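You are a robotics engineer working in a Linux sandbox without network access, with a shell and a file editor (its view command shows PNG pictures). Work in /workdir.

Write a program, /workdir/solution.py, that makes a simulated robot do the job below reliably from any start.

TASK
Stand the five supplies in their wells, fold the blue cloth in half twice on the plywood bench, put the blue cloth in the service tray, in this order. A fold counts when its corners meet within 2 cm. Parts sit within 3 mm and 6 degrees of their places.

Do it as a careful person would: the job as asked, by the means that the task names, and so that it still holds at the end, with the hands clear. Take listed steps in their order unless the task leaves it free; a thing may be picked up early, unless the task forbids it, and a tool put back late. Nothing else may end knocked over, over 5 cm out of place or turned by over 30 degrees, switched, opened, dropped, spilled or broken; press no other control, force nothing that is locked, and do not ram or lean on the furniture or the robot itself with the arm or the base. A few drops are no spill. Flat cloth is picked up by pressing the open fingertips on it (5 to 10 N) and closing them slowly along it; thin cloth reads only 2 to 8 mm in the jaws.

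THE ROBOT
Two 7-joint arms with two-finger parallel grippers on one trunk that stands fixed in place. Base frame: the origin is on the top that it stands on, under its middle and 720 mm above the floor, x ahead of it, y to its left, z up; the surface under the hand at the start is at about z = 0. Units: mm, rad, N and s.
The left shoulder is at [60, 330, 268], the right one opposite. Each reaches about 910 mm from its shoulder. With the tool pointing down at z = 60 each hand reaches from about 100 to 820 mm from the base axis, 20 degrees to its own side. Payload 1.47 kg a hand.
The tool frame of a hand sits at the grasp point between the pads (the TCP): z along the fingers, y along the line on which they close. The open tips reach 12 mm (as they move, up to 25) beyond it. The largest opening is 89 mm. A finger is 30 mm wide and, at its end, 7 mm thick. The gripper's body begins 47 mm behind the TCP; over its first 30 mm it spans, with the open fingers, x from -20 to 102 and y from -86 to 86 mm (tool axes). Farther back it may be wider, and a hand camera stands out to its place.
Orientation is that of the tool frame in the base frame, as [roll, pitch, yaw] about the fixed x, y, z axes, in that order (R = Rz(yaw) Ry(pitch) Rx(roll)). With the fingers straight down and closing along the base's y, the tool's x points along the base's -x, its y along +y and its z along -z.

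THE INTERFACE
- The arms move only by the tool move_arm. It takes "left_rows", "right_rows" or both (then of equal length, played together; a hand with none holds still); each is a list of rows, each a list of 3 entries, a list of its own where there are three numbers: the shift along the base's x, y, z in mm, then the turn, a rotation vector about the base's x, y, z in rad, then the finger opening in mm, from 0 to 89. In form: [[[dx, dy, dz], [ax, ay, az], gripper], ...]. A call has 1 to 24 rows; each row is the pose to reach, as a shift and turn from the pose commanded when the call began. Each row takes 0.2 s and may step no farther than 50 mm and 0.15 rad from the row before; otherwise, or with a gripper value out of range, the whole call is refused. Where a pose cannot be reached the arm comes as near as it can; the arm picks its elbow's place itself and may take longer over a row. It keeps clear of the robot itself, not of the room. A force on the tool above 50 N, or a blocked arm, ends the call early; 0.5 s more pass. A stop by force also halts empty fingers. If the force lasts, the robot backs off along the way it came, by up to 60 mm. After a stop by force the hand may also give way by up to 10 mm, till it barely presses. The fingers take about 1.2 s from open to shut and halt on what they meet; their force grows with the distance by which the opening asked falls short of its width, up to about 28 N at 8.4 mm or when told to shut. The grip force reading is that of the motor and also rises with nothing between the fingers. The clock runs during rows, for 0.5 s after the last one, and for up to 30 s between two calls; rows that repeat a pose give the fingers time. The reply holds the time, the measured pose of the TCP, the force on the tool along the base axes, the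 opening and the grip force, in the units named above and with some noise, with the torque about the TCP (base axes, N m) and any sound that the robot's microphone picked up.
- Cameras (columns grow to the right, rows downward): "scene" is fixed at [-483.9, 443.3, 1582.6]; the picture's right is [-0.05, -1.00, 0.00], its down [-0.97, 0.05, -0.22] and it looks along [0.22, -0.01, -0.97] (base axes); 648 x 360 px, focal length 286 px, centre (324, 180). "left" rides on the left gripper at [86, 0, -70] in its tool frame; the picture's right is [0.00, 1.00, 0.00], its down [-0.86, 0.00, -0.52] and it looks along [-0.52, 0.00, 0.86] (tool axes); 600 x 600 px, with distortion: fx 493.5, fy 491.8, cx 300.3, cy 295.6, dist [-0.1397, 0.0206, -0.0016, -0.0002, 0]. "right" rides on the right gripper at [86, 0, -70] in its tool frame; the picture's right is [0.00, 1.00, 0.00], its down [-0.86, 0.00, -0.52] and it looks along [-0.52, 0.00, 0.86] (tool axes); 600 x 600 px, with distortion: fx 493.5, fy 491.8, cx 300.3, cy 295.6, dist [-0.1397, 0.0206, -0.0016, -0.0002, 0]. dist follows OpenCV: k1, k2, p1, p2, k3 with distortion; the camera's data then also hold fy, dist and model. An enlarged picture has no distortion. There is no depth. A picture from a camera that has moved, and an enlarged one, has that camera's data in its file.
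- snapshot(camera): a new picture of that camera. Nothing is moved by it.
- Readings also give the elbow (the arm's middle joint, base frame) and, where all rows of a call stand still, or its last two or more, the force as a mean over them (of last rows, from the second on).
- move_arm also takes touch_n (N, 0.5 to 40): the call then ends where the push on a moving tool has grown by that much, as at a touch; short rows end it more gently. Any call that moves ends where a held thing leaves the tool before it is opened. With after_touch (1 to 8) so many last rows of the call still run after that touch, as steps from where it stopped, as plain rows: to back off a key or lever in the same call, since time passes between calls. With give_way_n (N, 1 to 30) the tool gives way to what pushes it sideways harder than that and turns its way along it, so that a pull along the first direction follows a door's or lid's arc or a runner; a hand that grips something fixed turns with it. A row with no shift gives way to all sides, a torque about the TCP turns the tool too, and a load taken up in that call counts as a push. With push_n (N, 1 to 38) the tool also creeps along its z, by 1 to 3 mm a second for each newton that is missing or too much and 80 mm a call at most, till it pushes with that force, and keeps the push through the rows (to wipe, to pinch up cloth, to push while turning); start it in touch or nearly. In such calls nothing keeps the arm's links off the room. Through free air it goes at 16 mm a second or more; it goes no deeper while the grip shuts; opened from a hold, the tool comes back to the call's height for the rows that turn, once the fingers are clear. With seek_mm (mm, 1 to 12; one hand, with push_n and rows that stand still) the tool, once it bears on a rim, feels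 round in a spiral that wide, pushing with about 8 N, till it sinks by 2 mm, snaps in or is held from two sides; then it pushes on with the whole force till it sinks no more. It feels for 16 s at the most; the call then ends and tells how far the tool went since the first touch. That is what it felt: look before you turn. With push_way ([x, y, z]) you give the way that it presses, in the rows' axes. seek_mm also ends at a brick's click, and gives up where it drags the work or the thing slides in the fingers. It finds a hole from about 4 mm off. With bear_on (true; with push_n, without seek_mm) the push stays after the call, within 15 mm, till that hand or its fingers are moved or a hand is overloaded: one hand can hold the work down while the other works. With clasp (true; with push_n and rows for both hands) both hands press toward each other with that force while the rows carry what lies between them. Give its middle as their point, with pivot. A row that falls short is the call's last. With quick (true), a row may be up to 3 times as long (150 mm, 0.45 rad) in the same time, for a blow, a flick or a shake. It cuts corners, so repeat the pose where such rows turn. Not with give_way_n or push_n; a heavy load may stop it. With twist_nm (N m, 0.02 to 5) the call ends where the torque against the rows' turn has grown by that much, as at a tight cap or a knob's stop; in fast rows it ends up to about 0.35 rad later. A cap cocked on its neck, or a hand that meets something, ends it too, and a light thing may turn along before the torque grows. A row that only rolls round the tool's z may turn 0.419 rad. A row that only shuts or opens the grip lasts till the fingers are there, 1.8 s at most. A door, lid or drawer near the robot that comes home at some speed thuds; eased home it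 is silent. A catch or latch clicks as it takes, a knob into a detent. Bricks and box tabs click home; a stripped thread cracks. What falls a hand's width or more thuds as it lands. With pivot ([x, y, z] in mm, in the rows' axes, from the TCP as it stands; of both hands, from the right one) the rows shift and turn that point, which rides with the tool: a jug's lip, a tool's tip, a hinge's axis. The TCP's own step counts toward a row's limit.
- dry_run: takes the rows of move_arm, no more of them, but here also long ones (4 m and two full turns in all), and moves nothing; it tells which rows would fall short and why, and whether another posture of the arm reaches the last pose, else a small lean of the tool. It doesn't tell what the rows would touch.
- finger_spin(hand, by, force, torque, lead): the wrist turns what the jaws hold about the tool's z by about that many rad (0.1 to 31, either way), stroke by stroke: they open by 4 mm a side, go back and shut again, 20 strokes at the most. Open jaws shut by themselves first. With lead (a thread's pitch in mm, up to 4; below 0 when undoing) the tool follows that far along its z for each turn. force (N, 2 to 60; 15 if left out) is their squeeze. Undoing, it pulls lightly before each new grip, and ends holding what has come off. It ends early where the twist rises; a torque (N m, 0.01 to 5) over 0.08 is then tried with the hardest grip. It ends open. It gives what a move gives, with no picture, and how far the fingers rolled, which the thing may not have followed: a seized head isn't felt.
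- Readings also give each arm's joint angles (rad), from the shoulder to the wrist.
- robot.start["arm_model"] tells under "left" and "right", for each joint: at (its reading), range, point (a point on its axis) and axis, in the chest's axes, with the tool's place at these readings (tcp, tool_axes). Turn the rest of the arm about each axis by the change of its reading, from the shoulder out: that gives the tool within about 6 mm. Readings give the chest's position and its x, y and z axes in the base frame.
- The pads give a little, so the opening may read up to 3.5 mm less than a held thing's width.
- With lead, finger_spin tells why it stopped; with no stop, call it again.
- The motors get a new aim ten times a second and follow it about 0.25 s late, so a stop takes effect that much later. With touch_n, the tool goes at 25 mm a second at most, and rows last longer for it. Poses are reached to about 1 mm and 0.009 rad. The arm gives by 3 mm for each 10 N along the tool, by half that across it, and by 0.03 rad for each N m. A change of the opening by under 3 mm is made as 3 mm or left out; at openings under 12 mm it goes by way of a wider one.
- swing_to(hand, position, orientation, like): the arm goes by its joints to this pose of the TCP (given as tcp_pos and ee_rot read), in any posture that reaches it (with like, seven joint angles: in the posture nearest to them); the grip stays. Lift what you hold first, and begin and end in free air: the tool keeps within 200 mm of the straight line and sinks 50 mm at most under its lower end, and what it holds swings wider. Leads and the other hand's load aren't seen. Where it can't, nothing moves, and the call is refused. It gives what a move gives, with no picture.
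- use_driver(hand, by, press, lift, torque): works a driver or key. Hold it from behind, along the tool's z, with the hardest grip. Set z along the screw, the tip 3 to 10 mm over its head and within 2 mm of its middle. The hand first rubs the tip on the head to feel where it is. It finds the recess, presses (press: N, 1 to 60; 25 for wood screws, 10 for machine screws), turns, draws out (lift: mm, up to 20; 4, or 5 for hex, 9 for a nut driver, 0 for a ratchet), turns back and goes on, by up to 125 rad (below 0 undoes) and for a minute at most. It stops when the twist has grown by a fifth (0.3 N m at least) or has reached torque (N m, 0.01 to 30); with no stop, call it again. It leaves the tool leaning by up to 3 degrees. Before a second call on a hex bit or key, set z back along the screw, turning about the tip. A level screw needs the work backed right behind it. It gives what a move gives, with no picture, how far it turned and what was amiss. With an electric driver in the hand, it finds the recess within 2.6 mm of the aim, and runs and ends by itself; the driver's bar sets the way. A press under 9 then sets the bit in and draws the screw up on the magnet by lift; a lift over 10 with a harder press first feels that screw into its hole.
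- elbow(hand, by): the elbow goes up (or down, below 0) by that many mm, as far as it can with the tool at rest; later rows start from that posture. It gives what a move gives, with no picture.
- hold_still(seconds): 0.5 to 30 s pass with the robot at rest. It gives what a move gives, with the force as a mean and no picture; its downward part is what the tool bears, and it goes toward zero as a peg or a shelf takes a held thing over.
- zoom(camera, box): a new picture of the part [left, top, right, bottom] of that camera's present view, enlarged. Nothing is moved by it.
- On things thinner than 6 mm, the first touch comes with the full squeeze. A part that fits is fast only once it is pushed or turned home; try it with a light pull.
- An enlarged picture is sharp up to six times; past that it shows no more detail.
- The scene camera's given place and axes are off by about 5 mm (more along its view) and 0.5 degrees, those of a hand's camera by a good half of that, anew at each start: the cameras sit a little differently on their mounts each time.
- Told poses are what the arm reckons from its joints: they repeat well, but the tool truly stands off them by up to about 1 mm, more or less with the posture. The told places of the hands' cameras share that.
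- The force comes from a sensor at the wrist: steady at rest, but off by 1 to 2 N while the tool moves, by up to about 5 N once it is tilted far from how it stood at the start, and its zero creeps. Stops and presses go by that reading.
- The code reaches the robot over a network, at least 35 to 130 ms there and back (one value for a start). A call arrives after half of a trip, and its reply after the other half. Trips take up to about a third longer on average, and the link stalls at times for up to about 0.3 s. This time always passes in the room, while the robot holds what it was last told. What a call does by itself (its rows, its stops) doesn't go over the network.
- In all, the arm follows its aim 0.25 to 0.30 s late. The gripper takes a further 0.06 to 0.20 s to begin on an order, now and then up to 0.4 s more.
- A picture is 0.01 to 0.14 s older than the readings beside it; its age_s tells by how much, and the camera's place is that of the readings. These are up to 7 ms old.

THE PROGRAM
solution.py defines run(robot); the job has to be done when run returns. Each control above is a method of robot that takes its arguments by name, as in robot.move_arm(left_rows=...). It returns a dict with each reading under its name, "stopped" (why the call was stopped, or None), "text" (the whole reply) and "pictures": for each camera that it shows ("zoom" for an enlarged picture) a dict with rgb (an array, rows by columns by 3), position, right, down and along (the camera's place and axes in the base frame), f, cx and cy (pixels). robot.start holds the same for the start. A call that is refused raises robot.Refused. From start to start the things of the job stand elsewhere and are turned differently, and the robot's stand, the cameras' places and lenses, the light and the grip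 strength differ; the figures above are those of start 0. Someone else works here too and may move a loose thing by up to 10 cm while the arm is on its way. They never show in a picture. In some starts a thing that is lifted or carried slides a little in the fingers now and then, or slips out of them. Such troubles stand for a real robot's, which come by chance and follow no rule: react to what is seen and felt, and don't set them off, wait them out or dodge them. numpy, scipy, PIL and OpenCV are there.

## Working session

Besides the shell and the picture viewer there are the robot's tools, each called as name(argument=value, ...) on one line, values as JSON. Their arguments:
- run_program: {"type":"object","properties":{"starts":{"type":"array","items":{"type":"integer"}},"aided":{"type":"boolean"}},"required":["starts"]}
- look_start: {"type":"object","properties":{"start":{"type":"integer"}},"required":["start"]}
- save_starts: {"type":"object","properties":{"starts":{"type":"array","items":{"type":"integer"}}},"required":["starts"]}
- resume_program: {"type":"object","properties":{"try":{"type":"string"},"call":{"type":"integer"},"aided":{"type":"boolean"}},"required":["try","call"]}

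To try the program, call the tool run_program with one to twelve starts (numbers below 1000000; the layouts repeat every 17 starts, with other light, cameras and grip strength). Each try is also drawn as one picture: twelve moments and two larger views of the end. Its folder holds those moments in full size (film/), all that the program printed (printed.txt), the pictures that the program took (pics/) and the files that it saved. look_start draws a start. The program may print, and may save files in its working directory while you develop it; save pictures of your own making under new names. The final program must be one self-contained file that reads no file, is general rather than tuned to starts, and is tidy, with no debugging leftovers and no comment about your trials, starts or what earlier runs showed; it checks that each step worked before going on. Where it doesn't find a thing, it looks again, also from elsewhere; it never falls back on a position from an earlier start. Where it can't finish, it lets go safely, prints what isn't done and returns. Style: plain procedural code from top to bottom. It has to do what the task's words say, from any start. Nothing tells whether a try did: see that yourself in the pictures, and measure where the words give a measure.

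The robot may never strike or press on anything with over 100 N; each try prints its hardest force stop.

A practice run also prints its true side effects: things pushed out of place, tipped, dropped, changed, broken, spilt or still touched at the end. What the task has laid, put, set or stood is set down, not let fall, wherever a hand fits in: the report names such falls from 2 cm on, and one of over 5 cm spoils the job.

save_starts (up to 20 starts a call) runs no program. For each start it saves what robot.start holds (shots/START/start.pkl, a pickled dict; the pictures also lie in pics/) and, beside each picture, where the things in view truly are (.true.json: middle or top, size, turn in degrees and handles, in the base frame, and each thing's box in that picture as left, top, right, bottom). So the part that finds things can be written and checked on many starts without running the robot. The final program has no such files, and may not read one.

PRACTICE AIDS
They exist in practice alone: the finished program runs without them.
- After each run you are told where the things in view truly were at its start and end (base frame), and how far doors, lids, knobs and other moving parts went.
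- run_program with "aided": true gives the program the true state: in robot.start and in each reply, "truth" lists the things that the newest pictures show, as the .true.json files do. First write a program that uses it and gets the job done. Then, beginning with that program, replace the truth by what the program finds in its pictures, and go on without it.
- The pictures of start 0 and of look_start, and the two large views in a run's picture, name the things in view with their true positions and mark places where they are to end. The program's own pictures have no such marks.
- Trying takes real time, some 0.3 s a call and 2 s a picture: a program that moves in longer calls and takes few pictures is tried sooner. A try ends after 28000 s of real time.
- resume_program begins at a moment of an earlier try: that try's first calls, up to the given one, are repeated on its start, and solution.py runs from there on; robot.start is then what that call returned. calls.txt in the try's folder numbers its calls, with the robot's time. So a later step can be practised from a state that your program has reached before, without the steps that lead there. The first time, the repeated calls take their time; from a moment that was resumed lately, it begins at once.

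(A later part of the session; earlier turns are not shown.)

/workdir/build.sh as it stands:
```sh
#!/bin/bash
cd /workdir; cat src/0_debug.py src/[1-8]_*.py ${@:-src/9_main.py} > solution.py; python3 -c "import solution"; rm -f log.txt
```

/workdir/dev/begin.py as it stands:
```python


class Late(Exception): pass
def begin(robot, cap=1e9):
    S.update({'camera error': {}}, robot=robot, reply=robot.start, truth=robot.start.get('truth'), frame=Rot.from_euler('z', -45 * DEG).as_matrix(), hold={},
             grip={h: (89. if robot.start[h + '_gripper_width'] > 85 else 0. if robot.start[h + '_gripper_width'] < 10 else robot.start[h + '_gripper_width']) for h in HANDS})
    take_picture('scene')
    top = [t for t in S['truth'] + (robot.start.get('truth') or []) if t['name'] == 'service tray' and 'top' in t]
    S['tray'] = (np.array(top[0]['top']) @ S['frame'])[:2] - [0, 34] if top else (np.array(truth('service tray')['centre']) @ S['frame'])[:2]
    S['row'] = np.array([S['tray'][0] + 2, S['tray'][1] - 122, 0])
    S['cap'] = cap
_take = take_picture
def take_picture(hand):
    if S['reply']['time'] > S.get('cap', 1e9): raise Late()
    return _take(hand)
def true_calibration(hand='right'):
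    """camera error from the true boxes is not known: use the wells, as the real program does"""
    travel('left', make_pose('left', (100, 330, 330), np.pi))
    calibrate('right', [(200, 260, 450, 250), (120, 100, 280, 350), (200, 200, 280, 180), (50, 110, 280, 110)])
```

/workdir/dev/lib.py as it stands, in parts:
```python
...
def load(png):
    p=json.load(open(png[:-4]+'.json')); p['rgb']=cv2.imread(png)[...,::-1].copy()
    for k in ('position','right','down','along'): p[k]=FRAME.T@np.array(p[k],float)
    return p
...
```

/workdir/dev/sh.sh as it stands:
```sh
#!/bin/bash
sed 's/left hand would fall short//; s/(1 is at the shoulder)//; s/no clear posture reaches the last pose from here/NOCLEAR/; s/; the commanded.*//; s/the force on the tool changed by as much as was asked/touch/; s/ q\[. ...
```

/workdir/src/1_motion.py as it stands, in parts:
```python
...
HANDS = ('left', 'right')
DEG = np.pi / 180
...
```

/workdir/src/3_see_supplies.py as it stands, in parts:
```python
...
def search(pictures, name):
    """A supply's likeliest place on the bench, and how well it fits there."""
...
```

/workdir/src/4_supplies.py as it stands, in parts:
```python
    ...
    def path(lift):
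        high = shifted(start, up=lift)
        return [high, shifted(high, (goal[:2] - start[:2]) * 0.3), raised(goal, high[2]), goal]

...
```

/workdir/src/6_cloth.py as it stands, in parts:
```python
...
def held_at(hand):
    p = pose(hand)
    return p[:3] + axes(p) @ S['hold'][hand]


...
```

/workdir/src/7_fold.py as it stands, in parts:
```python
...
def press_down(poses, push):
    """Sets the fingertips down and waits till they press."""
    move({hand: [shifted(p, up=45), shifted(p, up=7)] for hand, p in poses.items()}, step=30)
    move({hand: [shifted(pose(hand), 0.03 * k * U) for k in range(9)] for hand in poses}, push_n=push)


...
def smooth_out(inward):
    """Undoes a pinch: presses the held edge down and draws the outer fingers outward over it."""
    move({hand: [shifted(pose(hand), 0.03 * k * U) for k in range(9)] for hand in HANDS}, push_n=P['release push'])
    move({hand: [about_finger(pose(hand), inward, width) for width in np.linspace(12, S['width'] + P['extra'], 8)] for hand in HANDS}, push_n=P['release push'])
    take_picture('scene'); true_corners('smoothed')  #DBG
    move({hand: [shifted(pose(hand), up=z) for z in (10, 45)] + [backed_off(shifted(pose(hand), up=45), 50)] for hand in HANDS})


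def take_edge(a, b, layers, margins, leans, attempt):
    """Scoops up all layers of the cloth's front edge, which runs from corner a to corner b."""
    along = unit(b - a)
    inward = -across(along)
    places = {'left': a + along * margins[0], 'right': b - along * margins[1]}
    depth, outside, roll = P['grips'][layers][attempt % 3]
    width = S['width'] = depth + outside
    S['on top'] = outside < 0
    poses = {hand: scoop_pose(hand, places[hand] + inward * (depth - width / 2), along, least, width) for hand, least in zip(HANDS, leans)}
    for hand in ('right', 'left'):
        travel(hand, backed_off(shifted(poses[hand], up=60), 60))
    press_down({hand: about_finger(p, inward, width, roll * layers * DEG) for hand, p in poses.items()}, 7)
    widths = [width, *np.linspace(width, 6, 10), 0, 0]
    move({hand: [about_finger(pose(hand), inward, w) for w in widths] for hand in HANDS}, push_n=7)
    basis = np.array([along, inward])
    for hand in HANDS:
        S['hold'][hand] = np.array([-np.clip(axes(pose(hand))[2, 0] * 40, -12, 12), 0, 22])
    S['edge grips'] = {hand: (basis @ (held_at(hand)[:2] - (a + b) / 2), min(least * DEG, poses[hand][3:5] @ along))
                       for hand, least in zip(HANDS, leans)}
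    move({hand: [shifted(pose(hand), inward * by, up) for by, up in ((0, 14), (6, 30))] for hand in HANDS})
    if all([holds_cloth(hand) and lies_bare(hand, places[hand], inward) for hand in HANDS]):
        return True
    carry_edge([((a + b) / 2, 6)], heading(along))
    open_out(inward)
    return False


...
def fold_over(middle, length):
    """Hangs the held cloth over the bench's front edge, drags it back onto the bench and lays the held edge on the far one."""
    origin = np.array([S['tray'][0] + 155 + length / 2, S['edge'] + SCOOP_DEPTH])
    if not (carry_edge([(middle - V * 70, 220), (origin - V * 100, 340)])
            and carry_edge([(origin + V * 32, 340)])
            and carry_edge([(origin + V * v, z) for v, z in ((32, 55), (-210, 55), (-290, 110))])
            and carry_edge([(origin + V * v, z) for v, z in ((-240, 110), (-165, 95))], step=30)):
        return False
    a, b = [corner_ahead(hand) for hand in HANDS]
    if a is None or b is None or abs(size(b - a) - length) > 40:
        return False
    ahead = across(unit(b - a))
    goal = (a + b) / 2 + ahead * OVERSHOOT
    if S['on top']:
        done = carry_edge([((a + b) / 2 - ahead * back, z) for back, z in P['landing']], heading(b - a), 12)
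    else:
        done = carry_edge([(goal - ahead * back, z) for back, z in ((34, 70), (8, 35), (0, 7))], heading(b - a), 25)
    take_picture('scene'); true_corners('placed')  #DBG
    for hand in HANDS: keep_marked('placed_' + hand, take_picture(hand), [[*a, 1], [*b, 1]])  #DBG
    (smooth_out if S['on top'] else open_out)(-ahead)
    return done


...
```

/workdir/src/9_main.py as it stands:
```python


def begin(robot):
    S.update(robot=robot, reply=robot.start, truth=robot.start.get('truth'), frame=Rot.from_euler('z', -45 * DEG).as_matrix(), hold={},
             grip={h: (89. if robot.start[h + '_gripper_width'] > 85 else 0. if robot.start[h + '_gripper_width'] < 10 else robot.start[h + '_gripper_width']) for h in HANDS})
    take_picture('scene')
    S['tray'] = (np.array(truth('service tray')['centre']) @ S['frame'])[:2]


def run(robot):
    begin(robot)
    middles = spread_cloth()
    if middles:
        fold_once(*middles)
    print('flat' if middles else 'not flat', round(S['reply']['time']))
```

View /tmp/m.png

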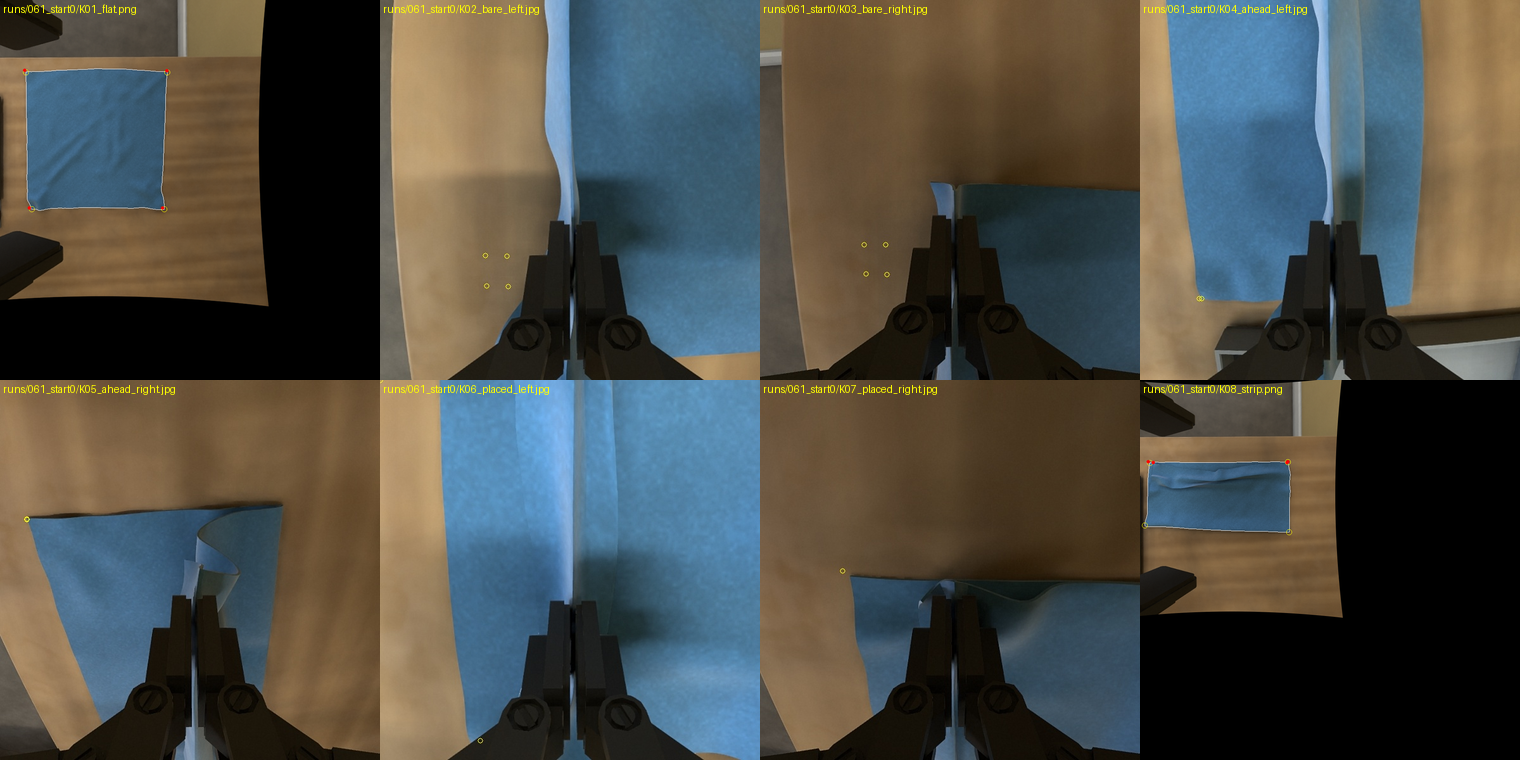

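```bash
cd /workdir; ls runs/061*/pics | tail -8; python3 - <<'E'
import pickle,cv2,numpy as np,glob
ims=[]
for f in ['K08_strip','K06_placed_left','K07_placed_right']:
    p=pickle.load(open(f'runs/061_start0/{f}.pkl','rb'))['picture']['rgb']
    ims.append(p[...,::-1])
cv2.imwrite('/tmp/m.png',np.hstack(ims))
E
cat runs/061*/log.txt | dev/sh.sh 130 | sed -n '8,50p'
```

```text
104_left.json
104_left.png
105_right.json
105_right.png
108_scene.json
108_scene.png
114_right.json
114_right.png
 140.0  l [598.4 301.5  36.9] l[26.  0.] y180 F[-0.1 -0.1 -0.4] w36.1
 140.0  r [848.9 304.3  36. ] l[24.  0.] y180 F[ 0.1 -0.4  0.1] w35.7
 142.5  l [607.9 302.4  29.5] l[26.  0.] y180 F[-1.6  0.1  5.7] w36.5
 142.5  r [855.2 305.6  29.9] l[24.  1.] y180 F[-1.2 -0.9  6.9] w35.7
 150.5  l [610.  287.5  30. ] l[26.  0.] y181 F[-0.8  0.7  8.2] w1.9
 150.5  r [856.4 291.4  30. ] l[24.  1.] y181 F[-0.1  0.6  7.1] w4.9
 152.9  l [606.3 280.8  49.1] l[26.  0.] y181 F[ 0.   0.  -0.3] w1.9
 152.9  r [855.  282.9  52.2] l[23.  0.] y180 F[-0.2 -0.5  0. ] w1.9
   note bare left 0.0 1.9
   CLOTH bare 153 [[887, 293, 12], [570, 314, 20], [552, 16, 1], [878, 7, 6]] [318, 300, 327, 287, 436, 435] 0.83 46.0
   note bare right 0.0 1.9
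   CLOTH bare 153 [[887, 293, 12], [570, 314, 20], [552, 16, 1], [878, 7, 6]] [318, 300, 327, 287, 436, 435] 0.83 46.0
 156.0  l [575.8 262.8 365.5] l[37. -1.] y180 F[ 0.1 -0.4 -0.1] w1.9
 156.0  r [828.9 257.7 364.6] l[19. 15.] y180 F[-0.2 -0.8  0.6] w1.9
 158.3  l [574.9 390.7 364.7] l[39.  5.] y180 F[ 0.3 -0.4 -0.7] w1.9
 158.3  r [826.  382.  361.6] l[29. 32.] y180 F[-0.4 -0.6  0.5] w1.9
 163.3  l [579.3  77.6 134.3] l[28. -5.] y180 F[ 0.4  0.1 -0.3] w1.9
 163.3  r [835.9  73.3 131.5] l[0. 0.] y180 F[-0.8 -0.8 -0.1] w1.9
 165.1  l [581.9 197.8 119. ] l[22. -2.] y180 F[ 0.6  0.2 -0.6] w1.9
 165.1  r [836.7 199.8 117.1] l[-0. -0.] y180 F[-0.5 -0.8 -0.1] w1.9
   note ahead left [515. 294.] [514.5 296. ] 1.0 0.97
   CLOTH ahead 165 [[850, 204, 64], [542, 230, 85], [516, 291, 2], [846, 309, 1]] [309, 107, 331, 123, 351, 325] 0.5 113.0
   note ahead right [846. 306.] [846.6 306.1] 1.0 0.97
   CLOTH ahead 165 [[851, 203, 64], [542, 229, 85], [516, 291, 2], [846, 309, 1]] [311, 107, 331, 123, 351, 326] 0.5 113.0
 168.7  l [573.2 253.   31.5] l[18. -0.] y182 F[0.9 0.1 1.1] w1.9
 168.7  r [826.  261.9  32.8] l[3. 2.] y182 F[-0.6  0.3  6.1] w1.9
   CLOTH placed 169 [[839, 275, 12], [525, 279, 4], [513, 298, 1], [843, 305, 1]] [315, 23, 330, 33, 328, 319] 0.47 34.0
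 171.5  l [574.4 253.1  30.8] l[18. -0.] y182 F[-0.7 -0.   4.6] w1.9
 171.5  r [826.1 261.4  33.1] l[3. 2.] y182 F[-0.8 -0.2  4.2] w1.9
 173.7  l [574.2 270.3  29.5] l[18. -0.] y182 F[-0.6 -0.8  3.6] w37.6
 173.7  r [825.7 279.4  27.6] l[3. 2.] y182 F[-0.1 -2.1  4.6] w38.4
   CLOTH smoothed 174 [[844, 306, 3], [524, 303, 5], [514, 306, 1], [844, 308, 1]] [320, 11, 330, 3, 330, 320] 0.48 19.0
 176.1  l [558.5 271.  119.6] l[18. -0.] y182 F[-0.2 -0.2 -0.4] w37.6
 176.1  r [821.8 278.3 117.9] l[3. 2.] y182 F[ 0.1 -0.8  0.1] w38.0
 178.9 swing l [200.2 380.6 329.1] l[20. -0.] y180 F[-0.1 -0.  -0.2] w37.6
 181.8 swing r [655.7 217.6 316.1] l[31. -0.] y180 F[-0.1 -0.4  0.4] w38.0
 183.2  r [655.6 217.4 315.6] l[31.  0.] y180 F[ 0.1 -0.6  0.6] w88.9
   CLOTH strip 183 [[843, 304, 3], [525, 305, 5], [513, 307, 1], [844, 307, 1]] [317, 13, 331, 4, 330, 319] 0.48 16.0
   note corners [[848.0, 305.0], [515.0, 304.0], [507.0, 152.0], [848.0, 137.0]]
```

View /tmp/m.png

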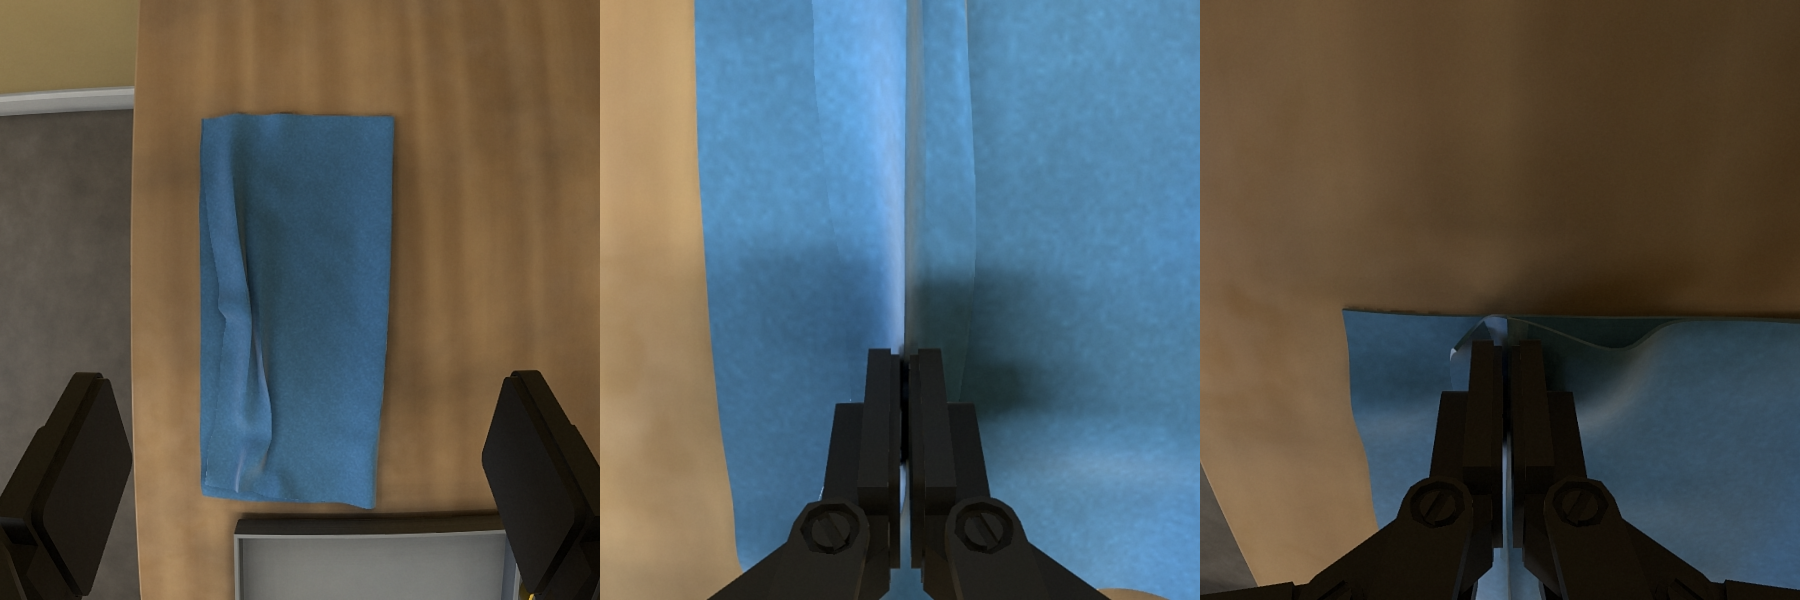

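```bash
cd /workdir; python3 - <<'E'
s=open('src/7_fold.py').read()
s=s.replace("push_n=push)","push_n=push, push_way=[0, 0, -1])").replace("push_n=7)","push_n=7, push_way=[0, 0, -1])").replace("push_n=P['release push'])","push_n=P['release push'], push_way=[0, 0, -1])")
s=s.replace("""{hand: (basis @ (held_at(hand)[:2] - (a + b) / 2), min(least * DEG, poses[hand][3:5] @ along))
                       for hand, least in zip(HANDS, leans)}""","""{hand: (basis @ (held_at(hand)[:2] - (a + b) / 2) + [side * P['stretch'], 0], poses[hand][3:5] @ along)
                       for hand, side in zip(HANDS, (-1, 1))}""")
open('src/7_fold.py','w').write(s)
E
cat > /tmp/p.py <<'E'
P = {'grips': {1: [(49, -13, 0), (52, -14, 0), (45, -12, 0)], 2: [(40, 5, 1.1), (45, 4, 1.4), (31, 5, 1.4)], 4: [(40, 5, 1.1), (45, 4, 1.4), (31, 5, 1.4)]},
     'release push': 4, 'extra': 4, 'landing': ((45, 60), (20, 30), (4, 16), (0, 5)), 'stop': 1, 'stretch': 1.5}
E
./build.sh /tmp/p.py dev/begin.py dev/exp_f1.py
cat > dev/k.py <<'E'
import pickle,cv2,numpy as np,glob,sys,os,re
run=os.environ.get('RUN') or sorted(os.listdir('runs'))[-1]
fs=[f for f in sorted(glob.glob(f'runs/{run}/K*.pkl')) if re.search(sys.argv[1],f)]
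n=int(sys.argv[2]) if len(sys.argv)>2 else 3; sz=int(sys.argv[3]) if len(sys.argv)>3 else 600
ims=[]
for f in fs:
    im=cv2.resize(np.ascontiguousarray(pickle.load(open(f,'rb'))['picture']['rgb'][...,::-1]),(sz,sz),interpolation=cv2.INTER_AREA)
    cv2.putText(im,os.path.basename(f)[:-4],(4,14),0,0.5,(0,255,255),1); ims.append(im)
while len(ims)%n: ims.append(ims[0]*0)
cv2.imwrite('/tmp/m.png',np.vstack([np.hstack(ims[i:i+n]) for i in range(0,len(ims),n)]))
E
```

```text
(no output)
```

resume_program(try="038_start0", call=60, aided=true)

```text
start 0: the program ran to its end; ended at 213 s after 47 calls; force stops 0; side effects: none; picture: runs/062_start0/film.png
truly, at the start (base frame, mm): contact spray can middle [162.0, -55.0, 62.0], turned 104.0 degrees; flux bottle middle [249.0, 13.0, 47.0], turned -58.0 degrees; solder tube middle [131.0, 18.0, 47.0], turned -116.0 degrees; paste jar middle [175.0, 136.0, 36.0], turned -151.0 degrees; blue cloth middle [616.0, -557.0, 20.0], its own corners [[680.0, -662.0, 4.0], [686.0, -559.0, 2.0], [576.0, -476.0, 1.0], [577.0, -641.0, 5.0]], 24% lying open; plywood bench top [134.0, -219.0, 0.0], turned 135.0 degrees; service tray top [370.0, -153.0, 4.0], turned 135.0 degrees; service tray middle [346.0, -177.0, 15.0], turned 135.0 degrees; supplies mat middle [203.0, 25.0, 6.0], turned 136.0 degrees
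truly, at the end (base frame, mm): contact spray can middle [162.0, -55.0, 62.0], turned 104.0 degrees; flux bottle middle [249.0, 13.0, 47.0], turned -58.0 degrees; solder tube middle [131.0, 18.0, 47.0], turned -116.0 degrees; paste jar middle [175.0, 136.0, 36.0], turned -151.0 degrees; blue cloth middle [639.0, -332.0, 4.0], its own corners [[807.0, -394.0, 6.0], [583.0, -164.0, 1.0], [575.0, -167.0, 1.0], [808.0, -403.0, 1.0]], 47% lying open; plywood bench top [134.0, -219.0, 0.0], turned 135.0 degrees; service tray top [370.0, -153.0, 4.0], turned 135.0 degrees; supplies mat middle [203.0, 25.0, 6.0], turned 136.0 degrees; service tray middle [346.0, -177.0, 15.0], turned 135.0 degrees
```

```bash
cd /workdir; cat runs/$(ls runs | tail -1)/log.txt | dev/sh.sh 130 | sed -n '8,50p'; python3 dev/k.py 'placed|strip' 3 500
```

```text
 139.3  l [598.6 301.5  36.6] l[26.  0.] y181 F[ 0.   0.  -0.7] w36.1
 139.3  r [848.6 305.1  35.8] l[24.  0.] y180 F[ 0.1 -0.7  0.1] w35.7
 141.8  l [600.5 301.7  29.7] l[27.  0.] y181 F[-1.4  0.1  7.4] w36.5
 141.8  r [849.9 306.1  29.7] l[24.  0.] y181 F[-0.8 -0.4  6.3] w35.7
 149.8  l [601.6 287.9  30.2] l[27.  1.] y180 F[0.2 1.1 6.5] w6.5
 149.8  r [849.5 291.3  30.1] l[24.  1.] y181 F[-1.4 -0.8  7.8] w6.1
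 151.1  l [598.9 280.3  52. ] l[26.  1.] y180 F[ 0.   0.  -0.4] w1.5
 151.1  r [849.2 282.7  53.9] l[24.  0.] y181 F[ 0.1 -0.6 -0.1] w0.0
    >> stopped in row 2 (right hand): the held thing left the tool
   note bare left 0.0 1.5
   CLOTH bare 151 [[880, 335, 8], [561, 304, 10], [559, 10, 1], [880, 6, 6]] [320, 294, 322, 329, 457, 436] 0.89 31.0
 152.1  l [601.2 287.5  34.1] l[27.  0.] y181 F[-0.1 -0.7  2.7] w1.5
 152.1  r [850.7 290.7  30.9] l[24.  0.] y181 F[-0.4 -0.6  0.2] w0.0
 153.7  l [599.8 307.3  31. ] l[27.  1.] y181 F[-0.1 -0.1 -0.3] w37.6
 153.7  r [850.6 310.3  30.7] l[24.  0.] y181 F[-0.1 -0.4  0.1] w38.4
 155.3  l [576.8 307.2 121.1] l[27.  1.] y181 F[-0.1 -0.3 -0.1] w37.6
 155.3  r [830.4 310.3 121.5] l[24.  0.] y181 F[-0.3 -0.7  0.3] w38.4
 157.9 swing l [199.8 379.9 330. ] l[20. -0.] y180 F[ 0.  -0.1 -0.2] w37.6
 159.8 swing r [697.3 174.5 485.9] l[31. -0.] y180 F[ 0.4 -0.5  0.3] w38.4
 161.2  r [697.1 174.6 485.7] l[31.  0.] y180 F[-0.1 -0.5  0.7] w88.5
   CLOTH flat 161 [[876, 347, 6], [552, 332, 1], [558, 8, 1], [886, 13, 4]] [325, 325, 328, 334, 465, 462] 0.95 10.0
   note corners [[878.0, 344.0], [551.0, 324.0], [557.0, 3.0], [888.0, 13.0]]
 163.3 swing r [821.2 307.2 144.8] l[20.  1.] y184 F[ 0.3 -0.1  0.5] w88.5
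 164.7  r [822.1 307.2 144.2] l[20.  1.] y183 F[ 0.2 -0.9  0.2] w38.0
 167.2 swing l [570.  292.5 142.3] l[26.  2.] y183 F[-0.1 -0.4 -0.3] w37.6
 169.0  l [596.2 293.   36. ] l[26.  2.] y184 F[-0.4 -0.1 -0.4] w37.6
 169.0  r [842.2 308.7  34.9] l[20.  1.] y184 F[ 0.1 -0.6  0.2] w38.0
 171.5  l [598.6 292.7  29.4] l[27.  2.] y184 F[-1.8 -0.2  7.2] w38.0
 171.5  r [842.8 310.8  28.7] l[20.  2.] y184 F[-1.  -0.1  6.9] w38.4
 179.6  l [599.3 276.5  29. ] l[27.  2.] y184 F[-1.1  0.7  7.2] w2.3
 179.6  r [844.1 294.4  30.1] l[20.  2.] y184 F[-0.2  0.8  6.7] w5.3
 181.2  l [597.9 270.2  50.8] l[26.  2.] y184 F[ 0.1 -0.1 -0.3] w1.9
 181.2  r [843.7 286.   52.6] l[20.  1.] y184 F[ 0.1 -0.4  0.4] w2.3
   note bare left 0.0 1.9
   CLOTH bare 181 [[876, 315, 23], [554, 292, 18], [560, 8, 1], [889, 19, 4]] [323, 284, 329, 296, 441, 432] 0.84 49.0
   note bare right 0.0 2.3
   CLOTH bare 181 [[876, 315, 23], [554, 293, 18], [560, 8, 1], [889, 19, 4]] [323, 286, 329, 296, 441, 433] 0.84 49.0
 184.2  l [569.  257.6 365.5] l[35. -1.] y180 F[-0.2 -0.2 -0.1] w1.9
 184.2  r [818.5 258.9 365.2] l[25.  5.] y180 F[-0.2 -0.2  0.8] w2.3
 185.7  l [568.4 387.8 364.6] l[37.  2.] y180 F[ 0.3 -0.3 -0.5] w1.9
 185.7  r [813.5 384.  363. ] l[39. 20.] y180 F[-0.4 -1.   0.7] w2.3
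 190.7  l [571.5  69.6 134.1] l[28. -0.] y180 F[-0.5  0.1 -0.4] w1.9
 190.7  r [821.3  70.2 134.6] l[20.  0.] y180 F[-0.1 -0.6  0.4] w2.3
```

View /tmp/m.png

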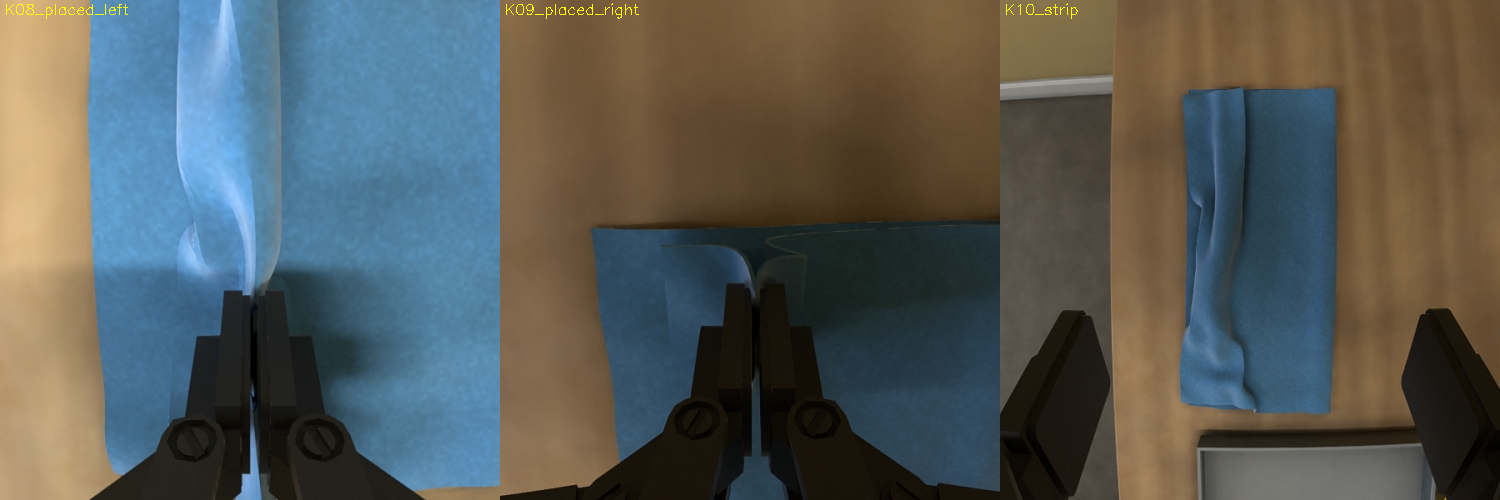

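```bash
cd /workdir; tail -12 runs/062*/log.txt | dev/sh.sh 130 | grep CLOTH; python3 - <<'E'
s=open('src/7_fold.py').read()
s=s.replace("widths = [width, *np.linspace(width, 6, 10), 0, 0]","widths = [*np.arange(width, 12, -3.5), *[0] * 6]")
s=s.replace("for v, z in ((-240, 110), (-165, 95))], step=30)","for v, z in P['peek']], step=30)")
open('src/7_fold.py','w').write(s)
E
cat > /tmp/p.py <<'E'
P = {'grips': {1: [(49, -13, 0), (52, -14, 0), (45, -12, 0)], 2: [(40, 5, 1.1), (45, 4, 1.4), (31, 5, 1.4)], 4: [(40, 5, 1.1), (45, 4, 1.4), (31, 5, 1.4)]},
     'release push': 4, 'extra': 4, 'peek': ((-250, 105), (-205, 85)), 'landing': ((55, 55), (25, 28), (8, 14), (0, 5)), 'stop': 1, 'stretch': 1.5}
E
./build.sh /tmp/p.py dev/begin.py dev/exp_f1.py
```

```text
   CLOTH smoothed 202 [[852, 291, 6], [531, 289, 2], [527, 285, 1], [857, 287, 3]] [321, 6, 330, 7, 325, 326] 0.48 27.0
   CLOTH strip 213 [[849, 292, 6], [528, 296, 1], [525, 288, 1], [856, 286, 1]] [321, 9, 332, 10, 325, 328] 0.47 28.0
```

resume_program(try="038_start0", call=60, aided=true)

```text
start 0: the program ran to its end; ended at 179 s after 32 calls; force stops 0; side effects: none; picture: runs/063_start0/film.png
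truly, at the start (base frame, mm): contact spray can middle [162.0, -55.0, 62.0], turned 104.0 degrees; flux bottle middle [249.0, 13.0, 47.0], turned -58.0 degrees; solder tube middle [131.0, 18.0, 47.0], turned -116.0 degrees; paste jar middle [175.0, 136.0, 36.0], turned -151.0 degrees; blue cloth middle [616.0, -557.0, 20.0], its own corners [[680.0, -662.0, 4.0], [686.0, -559.0, 2.0], [576.0, -476.0, 1.0], [577.0, -641.0, 5.0]], 24% lying open; plywood bench top [134.0, -219.0, 0.0], turned 135.0 degrees; service tray top [370.0, -153.0, 4.0], turned 135.0 degrees; service tray middle [346.0, -177.0, 15.0], turned 135.0 degrees; supplies mat middle [203.0, 25.0, 6.0], turned 136.0 degrees
truly, at the end (base frame, mm): contact spray can middle [162.0, -55.0, 62.0], turned 104.0 degrees; flux bottle middle [249.0, 13.0, 47.0], turned -58.0 degrees; solder tube middle [131.0, 18.0, 47.0], turned -116.0 degrees; blue cloth middle [647.0, -331.0, 4.0], its own corners [[792.0, -415.0, 3.0], [596.0, -162.0, 5.0], [608.0, -151.0, 4.0], [823.0, -392.0, 1.0]], 51% lying open; plywood bench top [134.0, -219.0, 0.0], turned 135.0 degrees; service tray top [370.0, -153.0, 4.0], turned 135.0 degrees; supplies mat middle [203.0, 25.0, 6.0], turned 136.0 degrees; service tray middle [346.0, -177.0, 15.0], turned 135.0 degrees
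```

```bash
cd /workdir; cat runs/$(ls runs | tail -1)/log.txt | dev/sh.sh 130 | sed -n '10,50p' | grep -v swing; python3 dev/k.py 'ahead|placed|strip' 5 380
```

```text
 143.3  l [600.8 301.4  29.7] l[26.  1.] y181 F[-1.7 -0.4  7. ] w36.5
 143.3  r [850.7 306.1  29.9] l[24.  1.] y181 F[-1.3 -1.2  7.3] w35.7
 146.6  l [602.1 286.7  29.9] l[27.  1.] y181 F[0.5 1.2 6.8] w1.9
 146.6  r [850.  291.7  30.2] l[24.  1.] y181 F[-0.4  0.6  6.7] w4.6
 148.3  l [599.8 279.6  51.9] l[26.  1.] y181 F[ 0.2 -0.1 -0.3] w1.9
 148.3  r [849.5 283.   53.6] l[24.  1.] y181 F[-0.3 -0.6  0.2] w1.5
   note bare left 0.0 1.9
   CLOTH bare 148 [[885, 298, 31], [561, 302, 27], [559, 9, 1], [881, 7, 6]] [325, 294, 322, 292, 437, 436] 0.83 45.0
   note bare right 0.0 1.5
   CLOTH bare 148 [[885, 298, 31], [561, 302, 27], [559, 9, 1], [881, 7, 6]] [325, 294, 322, 292, 437, 436] 0.83 45.0
 152.0  l [567.5 261.7 364.8] l[35. -0.] y180 F[ 0.8 -0.1 -0.5] w1.9
 152.0  r [820.  262.6 364.6] l[28.  3.] y180 F[-0.6 -0.9  0.1] w1.5
 153.5  l [566.2 392.7 365.2] l[37.  2.] y180 F[ 2.  -0.6 -0.5] w1.9
 153.5  r [814.6 388.2 362.3] l[43. 20.] y180 F[-2.1 -0.6  0.8] w1.5
 158.5  l [570.5  74.1 134.4] l[27. -0.] y180 F[ 0.6 -0.1 -0.4] w1.9
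 158.5  r [822.2  75.3 136.4] l[24.  0.] y180 F[-0.9 -0.6  0. ] w1.5
 160.8  l [571.8 155.4 110. ] l[26.  0.] y180 F[ 0.4 -0.1 -0.4] w1.9
 160.8  r [822.2 156.1 109.5] l[24. -0.] y180 F[-0.4 -0.7  0.2] w1.5
   note ahead left [527. 298.] [526.9 298.7] 1.0 0.86
   CLOTH ahead 161 [[860, 170, 76], [530, 171, 80], [528, 303, 1], [861, 298, 1]] [330, 154, 332, 148, 365, 362] 0.61 101.0
   note ahead right [861. 294.] [860.5 294.1] 1.0 0.97
   CLOTH ahead 161 [[860, 170, 76], [530, 171, 80], [528, 303, 1], [861, 298, 1]] [330, 154, 332, 148, 365, 362] 0.61 101.0
 164.2  l [571.  252.4  31.3] l[26. -1.] y179 F[ 1.5 -0.4  0.3] w1.9
 164.2  r [821.8 252.9  31.9] l[24. -0.] y180 F[-1.6 -0.7  3.3] w1.5
   CLOTH placed 164 [[853, 260, 2], [542, 283, 9], [537, 315, 2], [857, 305, 1]] [312, 33, 320, 45, 321, 316] 0.5 24.0
 167.3  l [571.8 252.7  30.5] l[26. -0.] y179 F[ 1.2 -0.5  3.6] w1.9
 167.3  r [821.9 252.9  31.8] l[24. -0.] y180 F[-2.1 -0.8  3.7] w1.5
 169.5  l [571.6 271.2  29.1] l[26. -1.] y179 F[ 0.4 -1.   3.4] w39.5
 169.5  r [822.9 271.5  30.7] l[24. -0.] y179 F[-0.9 -1.8  4.3] w40.3
   CLOTH smoothed 170 [[852, 262, 2], [537, 307, 8], [538, 320, 9], [859, 305, 1]] [318, 13, 322, 43, 319, 322] 0.51 18.0
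 171.9  l [550.1 274.  115.9] l[26. -0.] y179 F[-0.2 -0.1 -0.4] w39.5
 171.9  r [802.2 273.2 119.2] l[24. -0.] y179 F[-0.3 -0.4  0.5] w40.3
 175.8  l [200.1 379.9 329.8] l[20. -0.] y180 F[-0.1 -0.1 -0.3] w35.7
 178.9  r [655.4 217.4 315.9] l[31. -0.] y180 F[ 0.1 -0.6  0.7] w88.9
   CLOTH strip 179 [[853, 267, 3], [536, 307, 5], [537, 323, 4], [859, 305, 1]] [320, 16, 323, 39, 322, 323] 0.51 22.0
   note corners [[859.0, 301.0], [537.0, 319.0], [516.0, 148.0], [860.0, 133.0]]
```

View /tmp/m.png

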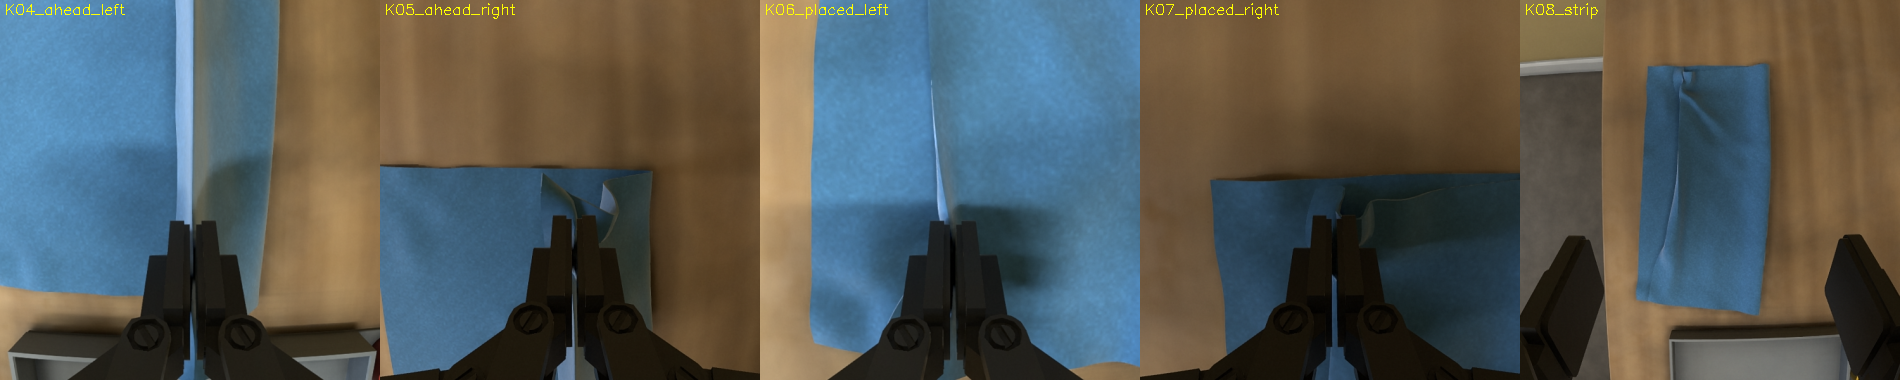

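```bash
cd /workdir; cat > /tmp/p.py <<'E'
P = {'grips': {1: [(47, -10, 0), (52, -14, 0), (45, -12, 0)], 2: [(40, 5, 1.1), (45, 4, 1.4), (31, 5, 1.4)], 4: [(40, 5, 1.1), (45, 4, 1.4), (31, 5, 1.4)]},
     'release push': 4, 'extra': 4, 'peek': ((-250, 105), (-205, 85)), 'landing': ((55, 55), (25, 34), (0, 26), (-1, 18), (1, 6)), 'stop': 1, 'stretch': 1.}
E
./build.sh /tmp/p.py dev/begin.py dev/exp_f1.py
```

```text
(no output)
```

resume_program(try="038_start0", call=60, aided=true)

```text
start 0: the program ran to its end; ended at 180 s after 32 calls; force stops 0; side effects: none; picture: runs/064_start0/film.png
truly, at the start (base frame, mm): contact spray can middle [162.0, -55.0, 62.0], turned 104.0 degrees; flux bottle middle [249.0, 13.0, 47.0], turned -58.0 degrees; solder tube middle [131.0, 18.0, 47.0], turned -116.0 degrees; paste jar middle [175.0, 136.0, 36.0], turned -151.0 degrees; blue cloth middle [616.0, -557.0, 20.0], its own corners [[680.0, -662.0, 4.0], [686.0, -559.0, 2.0], [576.0, -476.0, 1.0], [577.0, -641.0, 5.0]], 24% lying open; plywood bench top [134.0, -219.0, 0.0], turned 135.0 degrees; service tray top [370.0, -153.0, 4.0], turned 135.0 degrees; service tray middle [346.0, -177.0, 15.0], turned 135.0 degrees; supplies mat middle [203.0, 25.0, 6.0], turned 136.0 degrees
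truly, at the end (base frame, mm): contact spray can middle [162.0, -55.0, 62.0], turned 104.0 degrees; flux bottle middle [249.0, 13.0, 47.0], turned -58.0 degrees; solder tube middle [131.0, 18.0, 47.0], turned -116.0 degrees; blue cloth middle [657.0, -328.0, 3.0], its own corners [[822.0, -399.0, 3.0], [592.0, -159.0, 3.0], [591.0, -156.0, 1.0], [839.0, -378.0, 1.0]], 51% lying open; plywood bench top [134.0, -219.0, 0.0], turned 135.0 degrees; service tray top [370.0, -153.0, 4.0], turned 135.0 degrees; supplies mat middle [203.0, 25.0, 6.0], turned 136.0 degrees; service tray middle [346.0, -177.0, 15.0], turned 135.0 degrees
```

```bash
cd /workdir; cat runs/$(ls runs | tail -1)/log.txt | dev/sh.sh 130 | sed -n '10,50p' | grep -E "CLOTH|note"; python3 dev/k.py 'ahead|placed|strip' 5 380
```

```text
   note bare left 0.0 2.3
   CLOTH bare 148 [[888, 296, 17], [560, 304, 20], [561, 8, 1], [880, 6, 6]] [328, 297, 320, 290, 436, 438] 0.83 41.0
   note bare right 0.0 2.3
   CLOTH bare 148 [[888, 296, 17], [560, 304, 20], [561, 8, 1], [880, 6, 6]] [328, 297, 320, 290, 436, 438] 0.83 41.0
   note ahead left [530. 301.] [530.2 301.3] 1.0 0.86
   CLOTH ahead 161 [[862, 168, 71], [530, 175, 71], [531, 302, 1], [863, 301, 1]] [332, 145, 332, 151, 364, 363] 0.59 96.0
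   note ahead right [864. 298.] [862.6 298.4] 1.0 0.97
   CLOTH ahead 161 [[862, 168, 71], [529, 174, 70], [531, 302, 1], [863, 301, 1]] [333, 145, 332, 151, 364, 364] 0.59 96.0
   CLOTH placed 165 [[862, 272, 8], [535, 283, 3], [531, 302, 1], [863, 303, 2]] [328, 20, 332, 31, 332, 329] 0.5 20.0
   CLOTH smoothed 170 [[863, 297, 5], [532, 305, 3], [532, 308, 1], [861, 325, 2]] [330, 4, 330, 28, 331, 329] 0.51 15.0
   CLOTH strip 180 [[863, 299, 3], [531, 306, 3], [528, 308, 1], [861, 326, 1]] [332, 4, 333, 27, 335, 330] 0.51 14.0
   note corners [[861.0, 323.0], [530.0, 304.0], [532.0, 138.0], [873.0, 155.0]]
```

View /tmp/m.png

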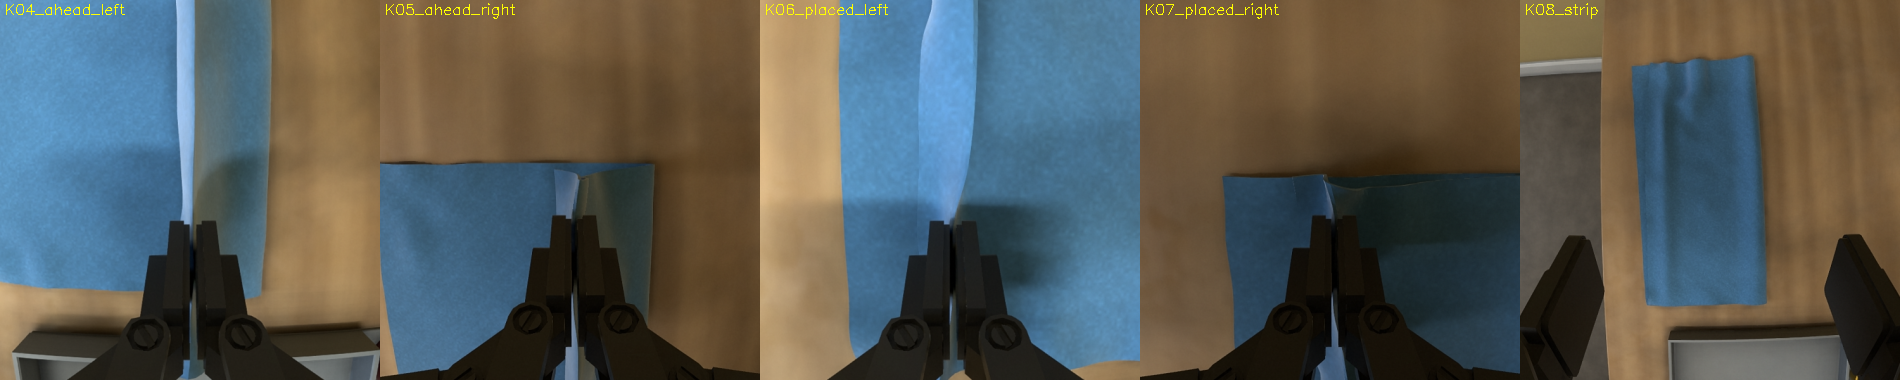

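```bash
cd /workdir; for r in 061 062 063 064; do grep -B5 "CLOTH smoothed" runs/${r}_start0/log.txt | dev/sh.sh 100; done; tail -12 runs/064_start0/calls.txt | cut -c1-300; ls runs/064_start0/pics | head -50 | tr '\n' ' '
```

```text
   CLOTH placed 169 [[839, 275, 12], [525, 279, 4], [513, 298, 1], [843, 305, 1]] [315, 23, 330, 33,
 171.5  l [574.4 253.1  30.8] l[18. -0.] y182 F[-0.7 -0.   4.6] w1.9
 171.5  r [826.1 261.4  33.1] l[3. 2.] y182 F[-0.8 -0.2  4.2] w1.9
 173.7  l [574.2 270.3  29.5] l[18. -0.] y182 F[-0.6 -0.8  3.6] w37.6
 173.7  r [825.7 279.4  27.6] l[3. 2.] y182 F[-0.1 -2.1  4.6] w38.4
   CLOTH smoothed 174 [[844, 306, 3], [524, 303, 5], [514, 306, 1], [844, 308, 1]] [320, 11, 330, 3,
   CLOTH placed 196 [[852, 260, 9], [531, 260, 3], [528, 280, 1], [856, 284, 1]] [321, 21, 329, 26, 
 199.3  l [571.7 232.1  30.5] l[26. -0.] y179 F[-0.8 -0.4  3.9] w1.9
 199.3  r [819.1 231.6  30.8] l[20. -0.] y180 F[-0.1 -0.5  3.7] w2.3
 201.5  l [572.5 253.   29.3] l[26. -0.] y180 F[ 0.2 -0.8  2.7] w42.6
 201.5  r [820.1 252.3  29.1] l[20. -0.] y179 F[ 0.6 -1.3  2.7] w42.2
   CLOTH smoothed 202 [[852, 291, 6], [531, 289, 2], [527, 285, 1], [857, 287, 3]] [321, 6, 330, 7, 
   CLOTH placed 164 [[853, 260, 2], [542, 283, 9], [537, 315, 2], [857, 305, 1]] [312, 33, 320, 45, 
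 167.3  l [571.8 252.7  30.5] l[26. -0.] y179 F[ 1.2 -0.5  3.6] w1.9
 167.3  r [821.9 252.9  31.8] l[24. -0.] y180 F[-2.1 -0.8  3.7] w1.5
 169.5  l [571.6 271.2  29.1] l[26. -1.] y179 F[ 0.4 -1.   3.4] w39.5
 169.5  r [822.9 271.5  30.7] l[24. -0.] y179 F[-0.9 -1.8  4.3] w40.3
   CLOTH smoothed 170 [[852, 262, 2], [537, 307, 8], [538, 320, 9], [859, 305, 1]] [318, 13, 322, 43
   CLOTH placed 165 [[862, 272, 8], [535, 283, 3], [531, 302, 1], [863, 303, 2]] [328, 20, 332, 31, 
 167.9  l [576.4 258.2  30.2] l[26. -0.] y179 F[-1.  -0.   3.6] w2.3
 167.9  r [824.8 255.9  30.4] l[24.  0.] y179 F[-0.1 -0.6  3.9] w1.9
 170.2  l [576.4 278.2  29.1] l[26. -1.] y179 F[-0.4 -0.8  2.9] w40.3
 170.2  r [825.9 275.9  29.7] l[24. -0.] y179 F[ 0.1 -1.2  3.2] w41.0
   CLOTH smoothed 170 [[863, 297, 5], [532, 305, 3], [532, 308, 1], [861, 325, 2]] [330, 4, 330, 28,
81 165.2 s snapshot
82 165.3 s snapshot
83 165.4 s snapshot
84 167.9 s move_arm
85 170.2 s move_arm
86 170.4 s snapshot
87 172.6 s move_arm
88 175.2 s swing_to
89 176.6 s move_arm
90 178.2 s swing_to
91 179.7 s move_arm
92 179.8 s snapshot
079_right.json 079_right.png 080_scene.json 080_scene.png 083_right.json 083_right.png 093_left.json 093_left.png 094_right.json 094_right.png 100_left.json 100_left.png 101_right.json 101_right.png 103_scene.json 103_scene.png 104_left.json 104_left.png 105_right.json 105_right.png 108_scene.json 108_scene.png 115_right.json 115_right.png 
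```

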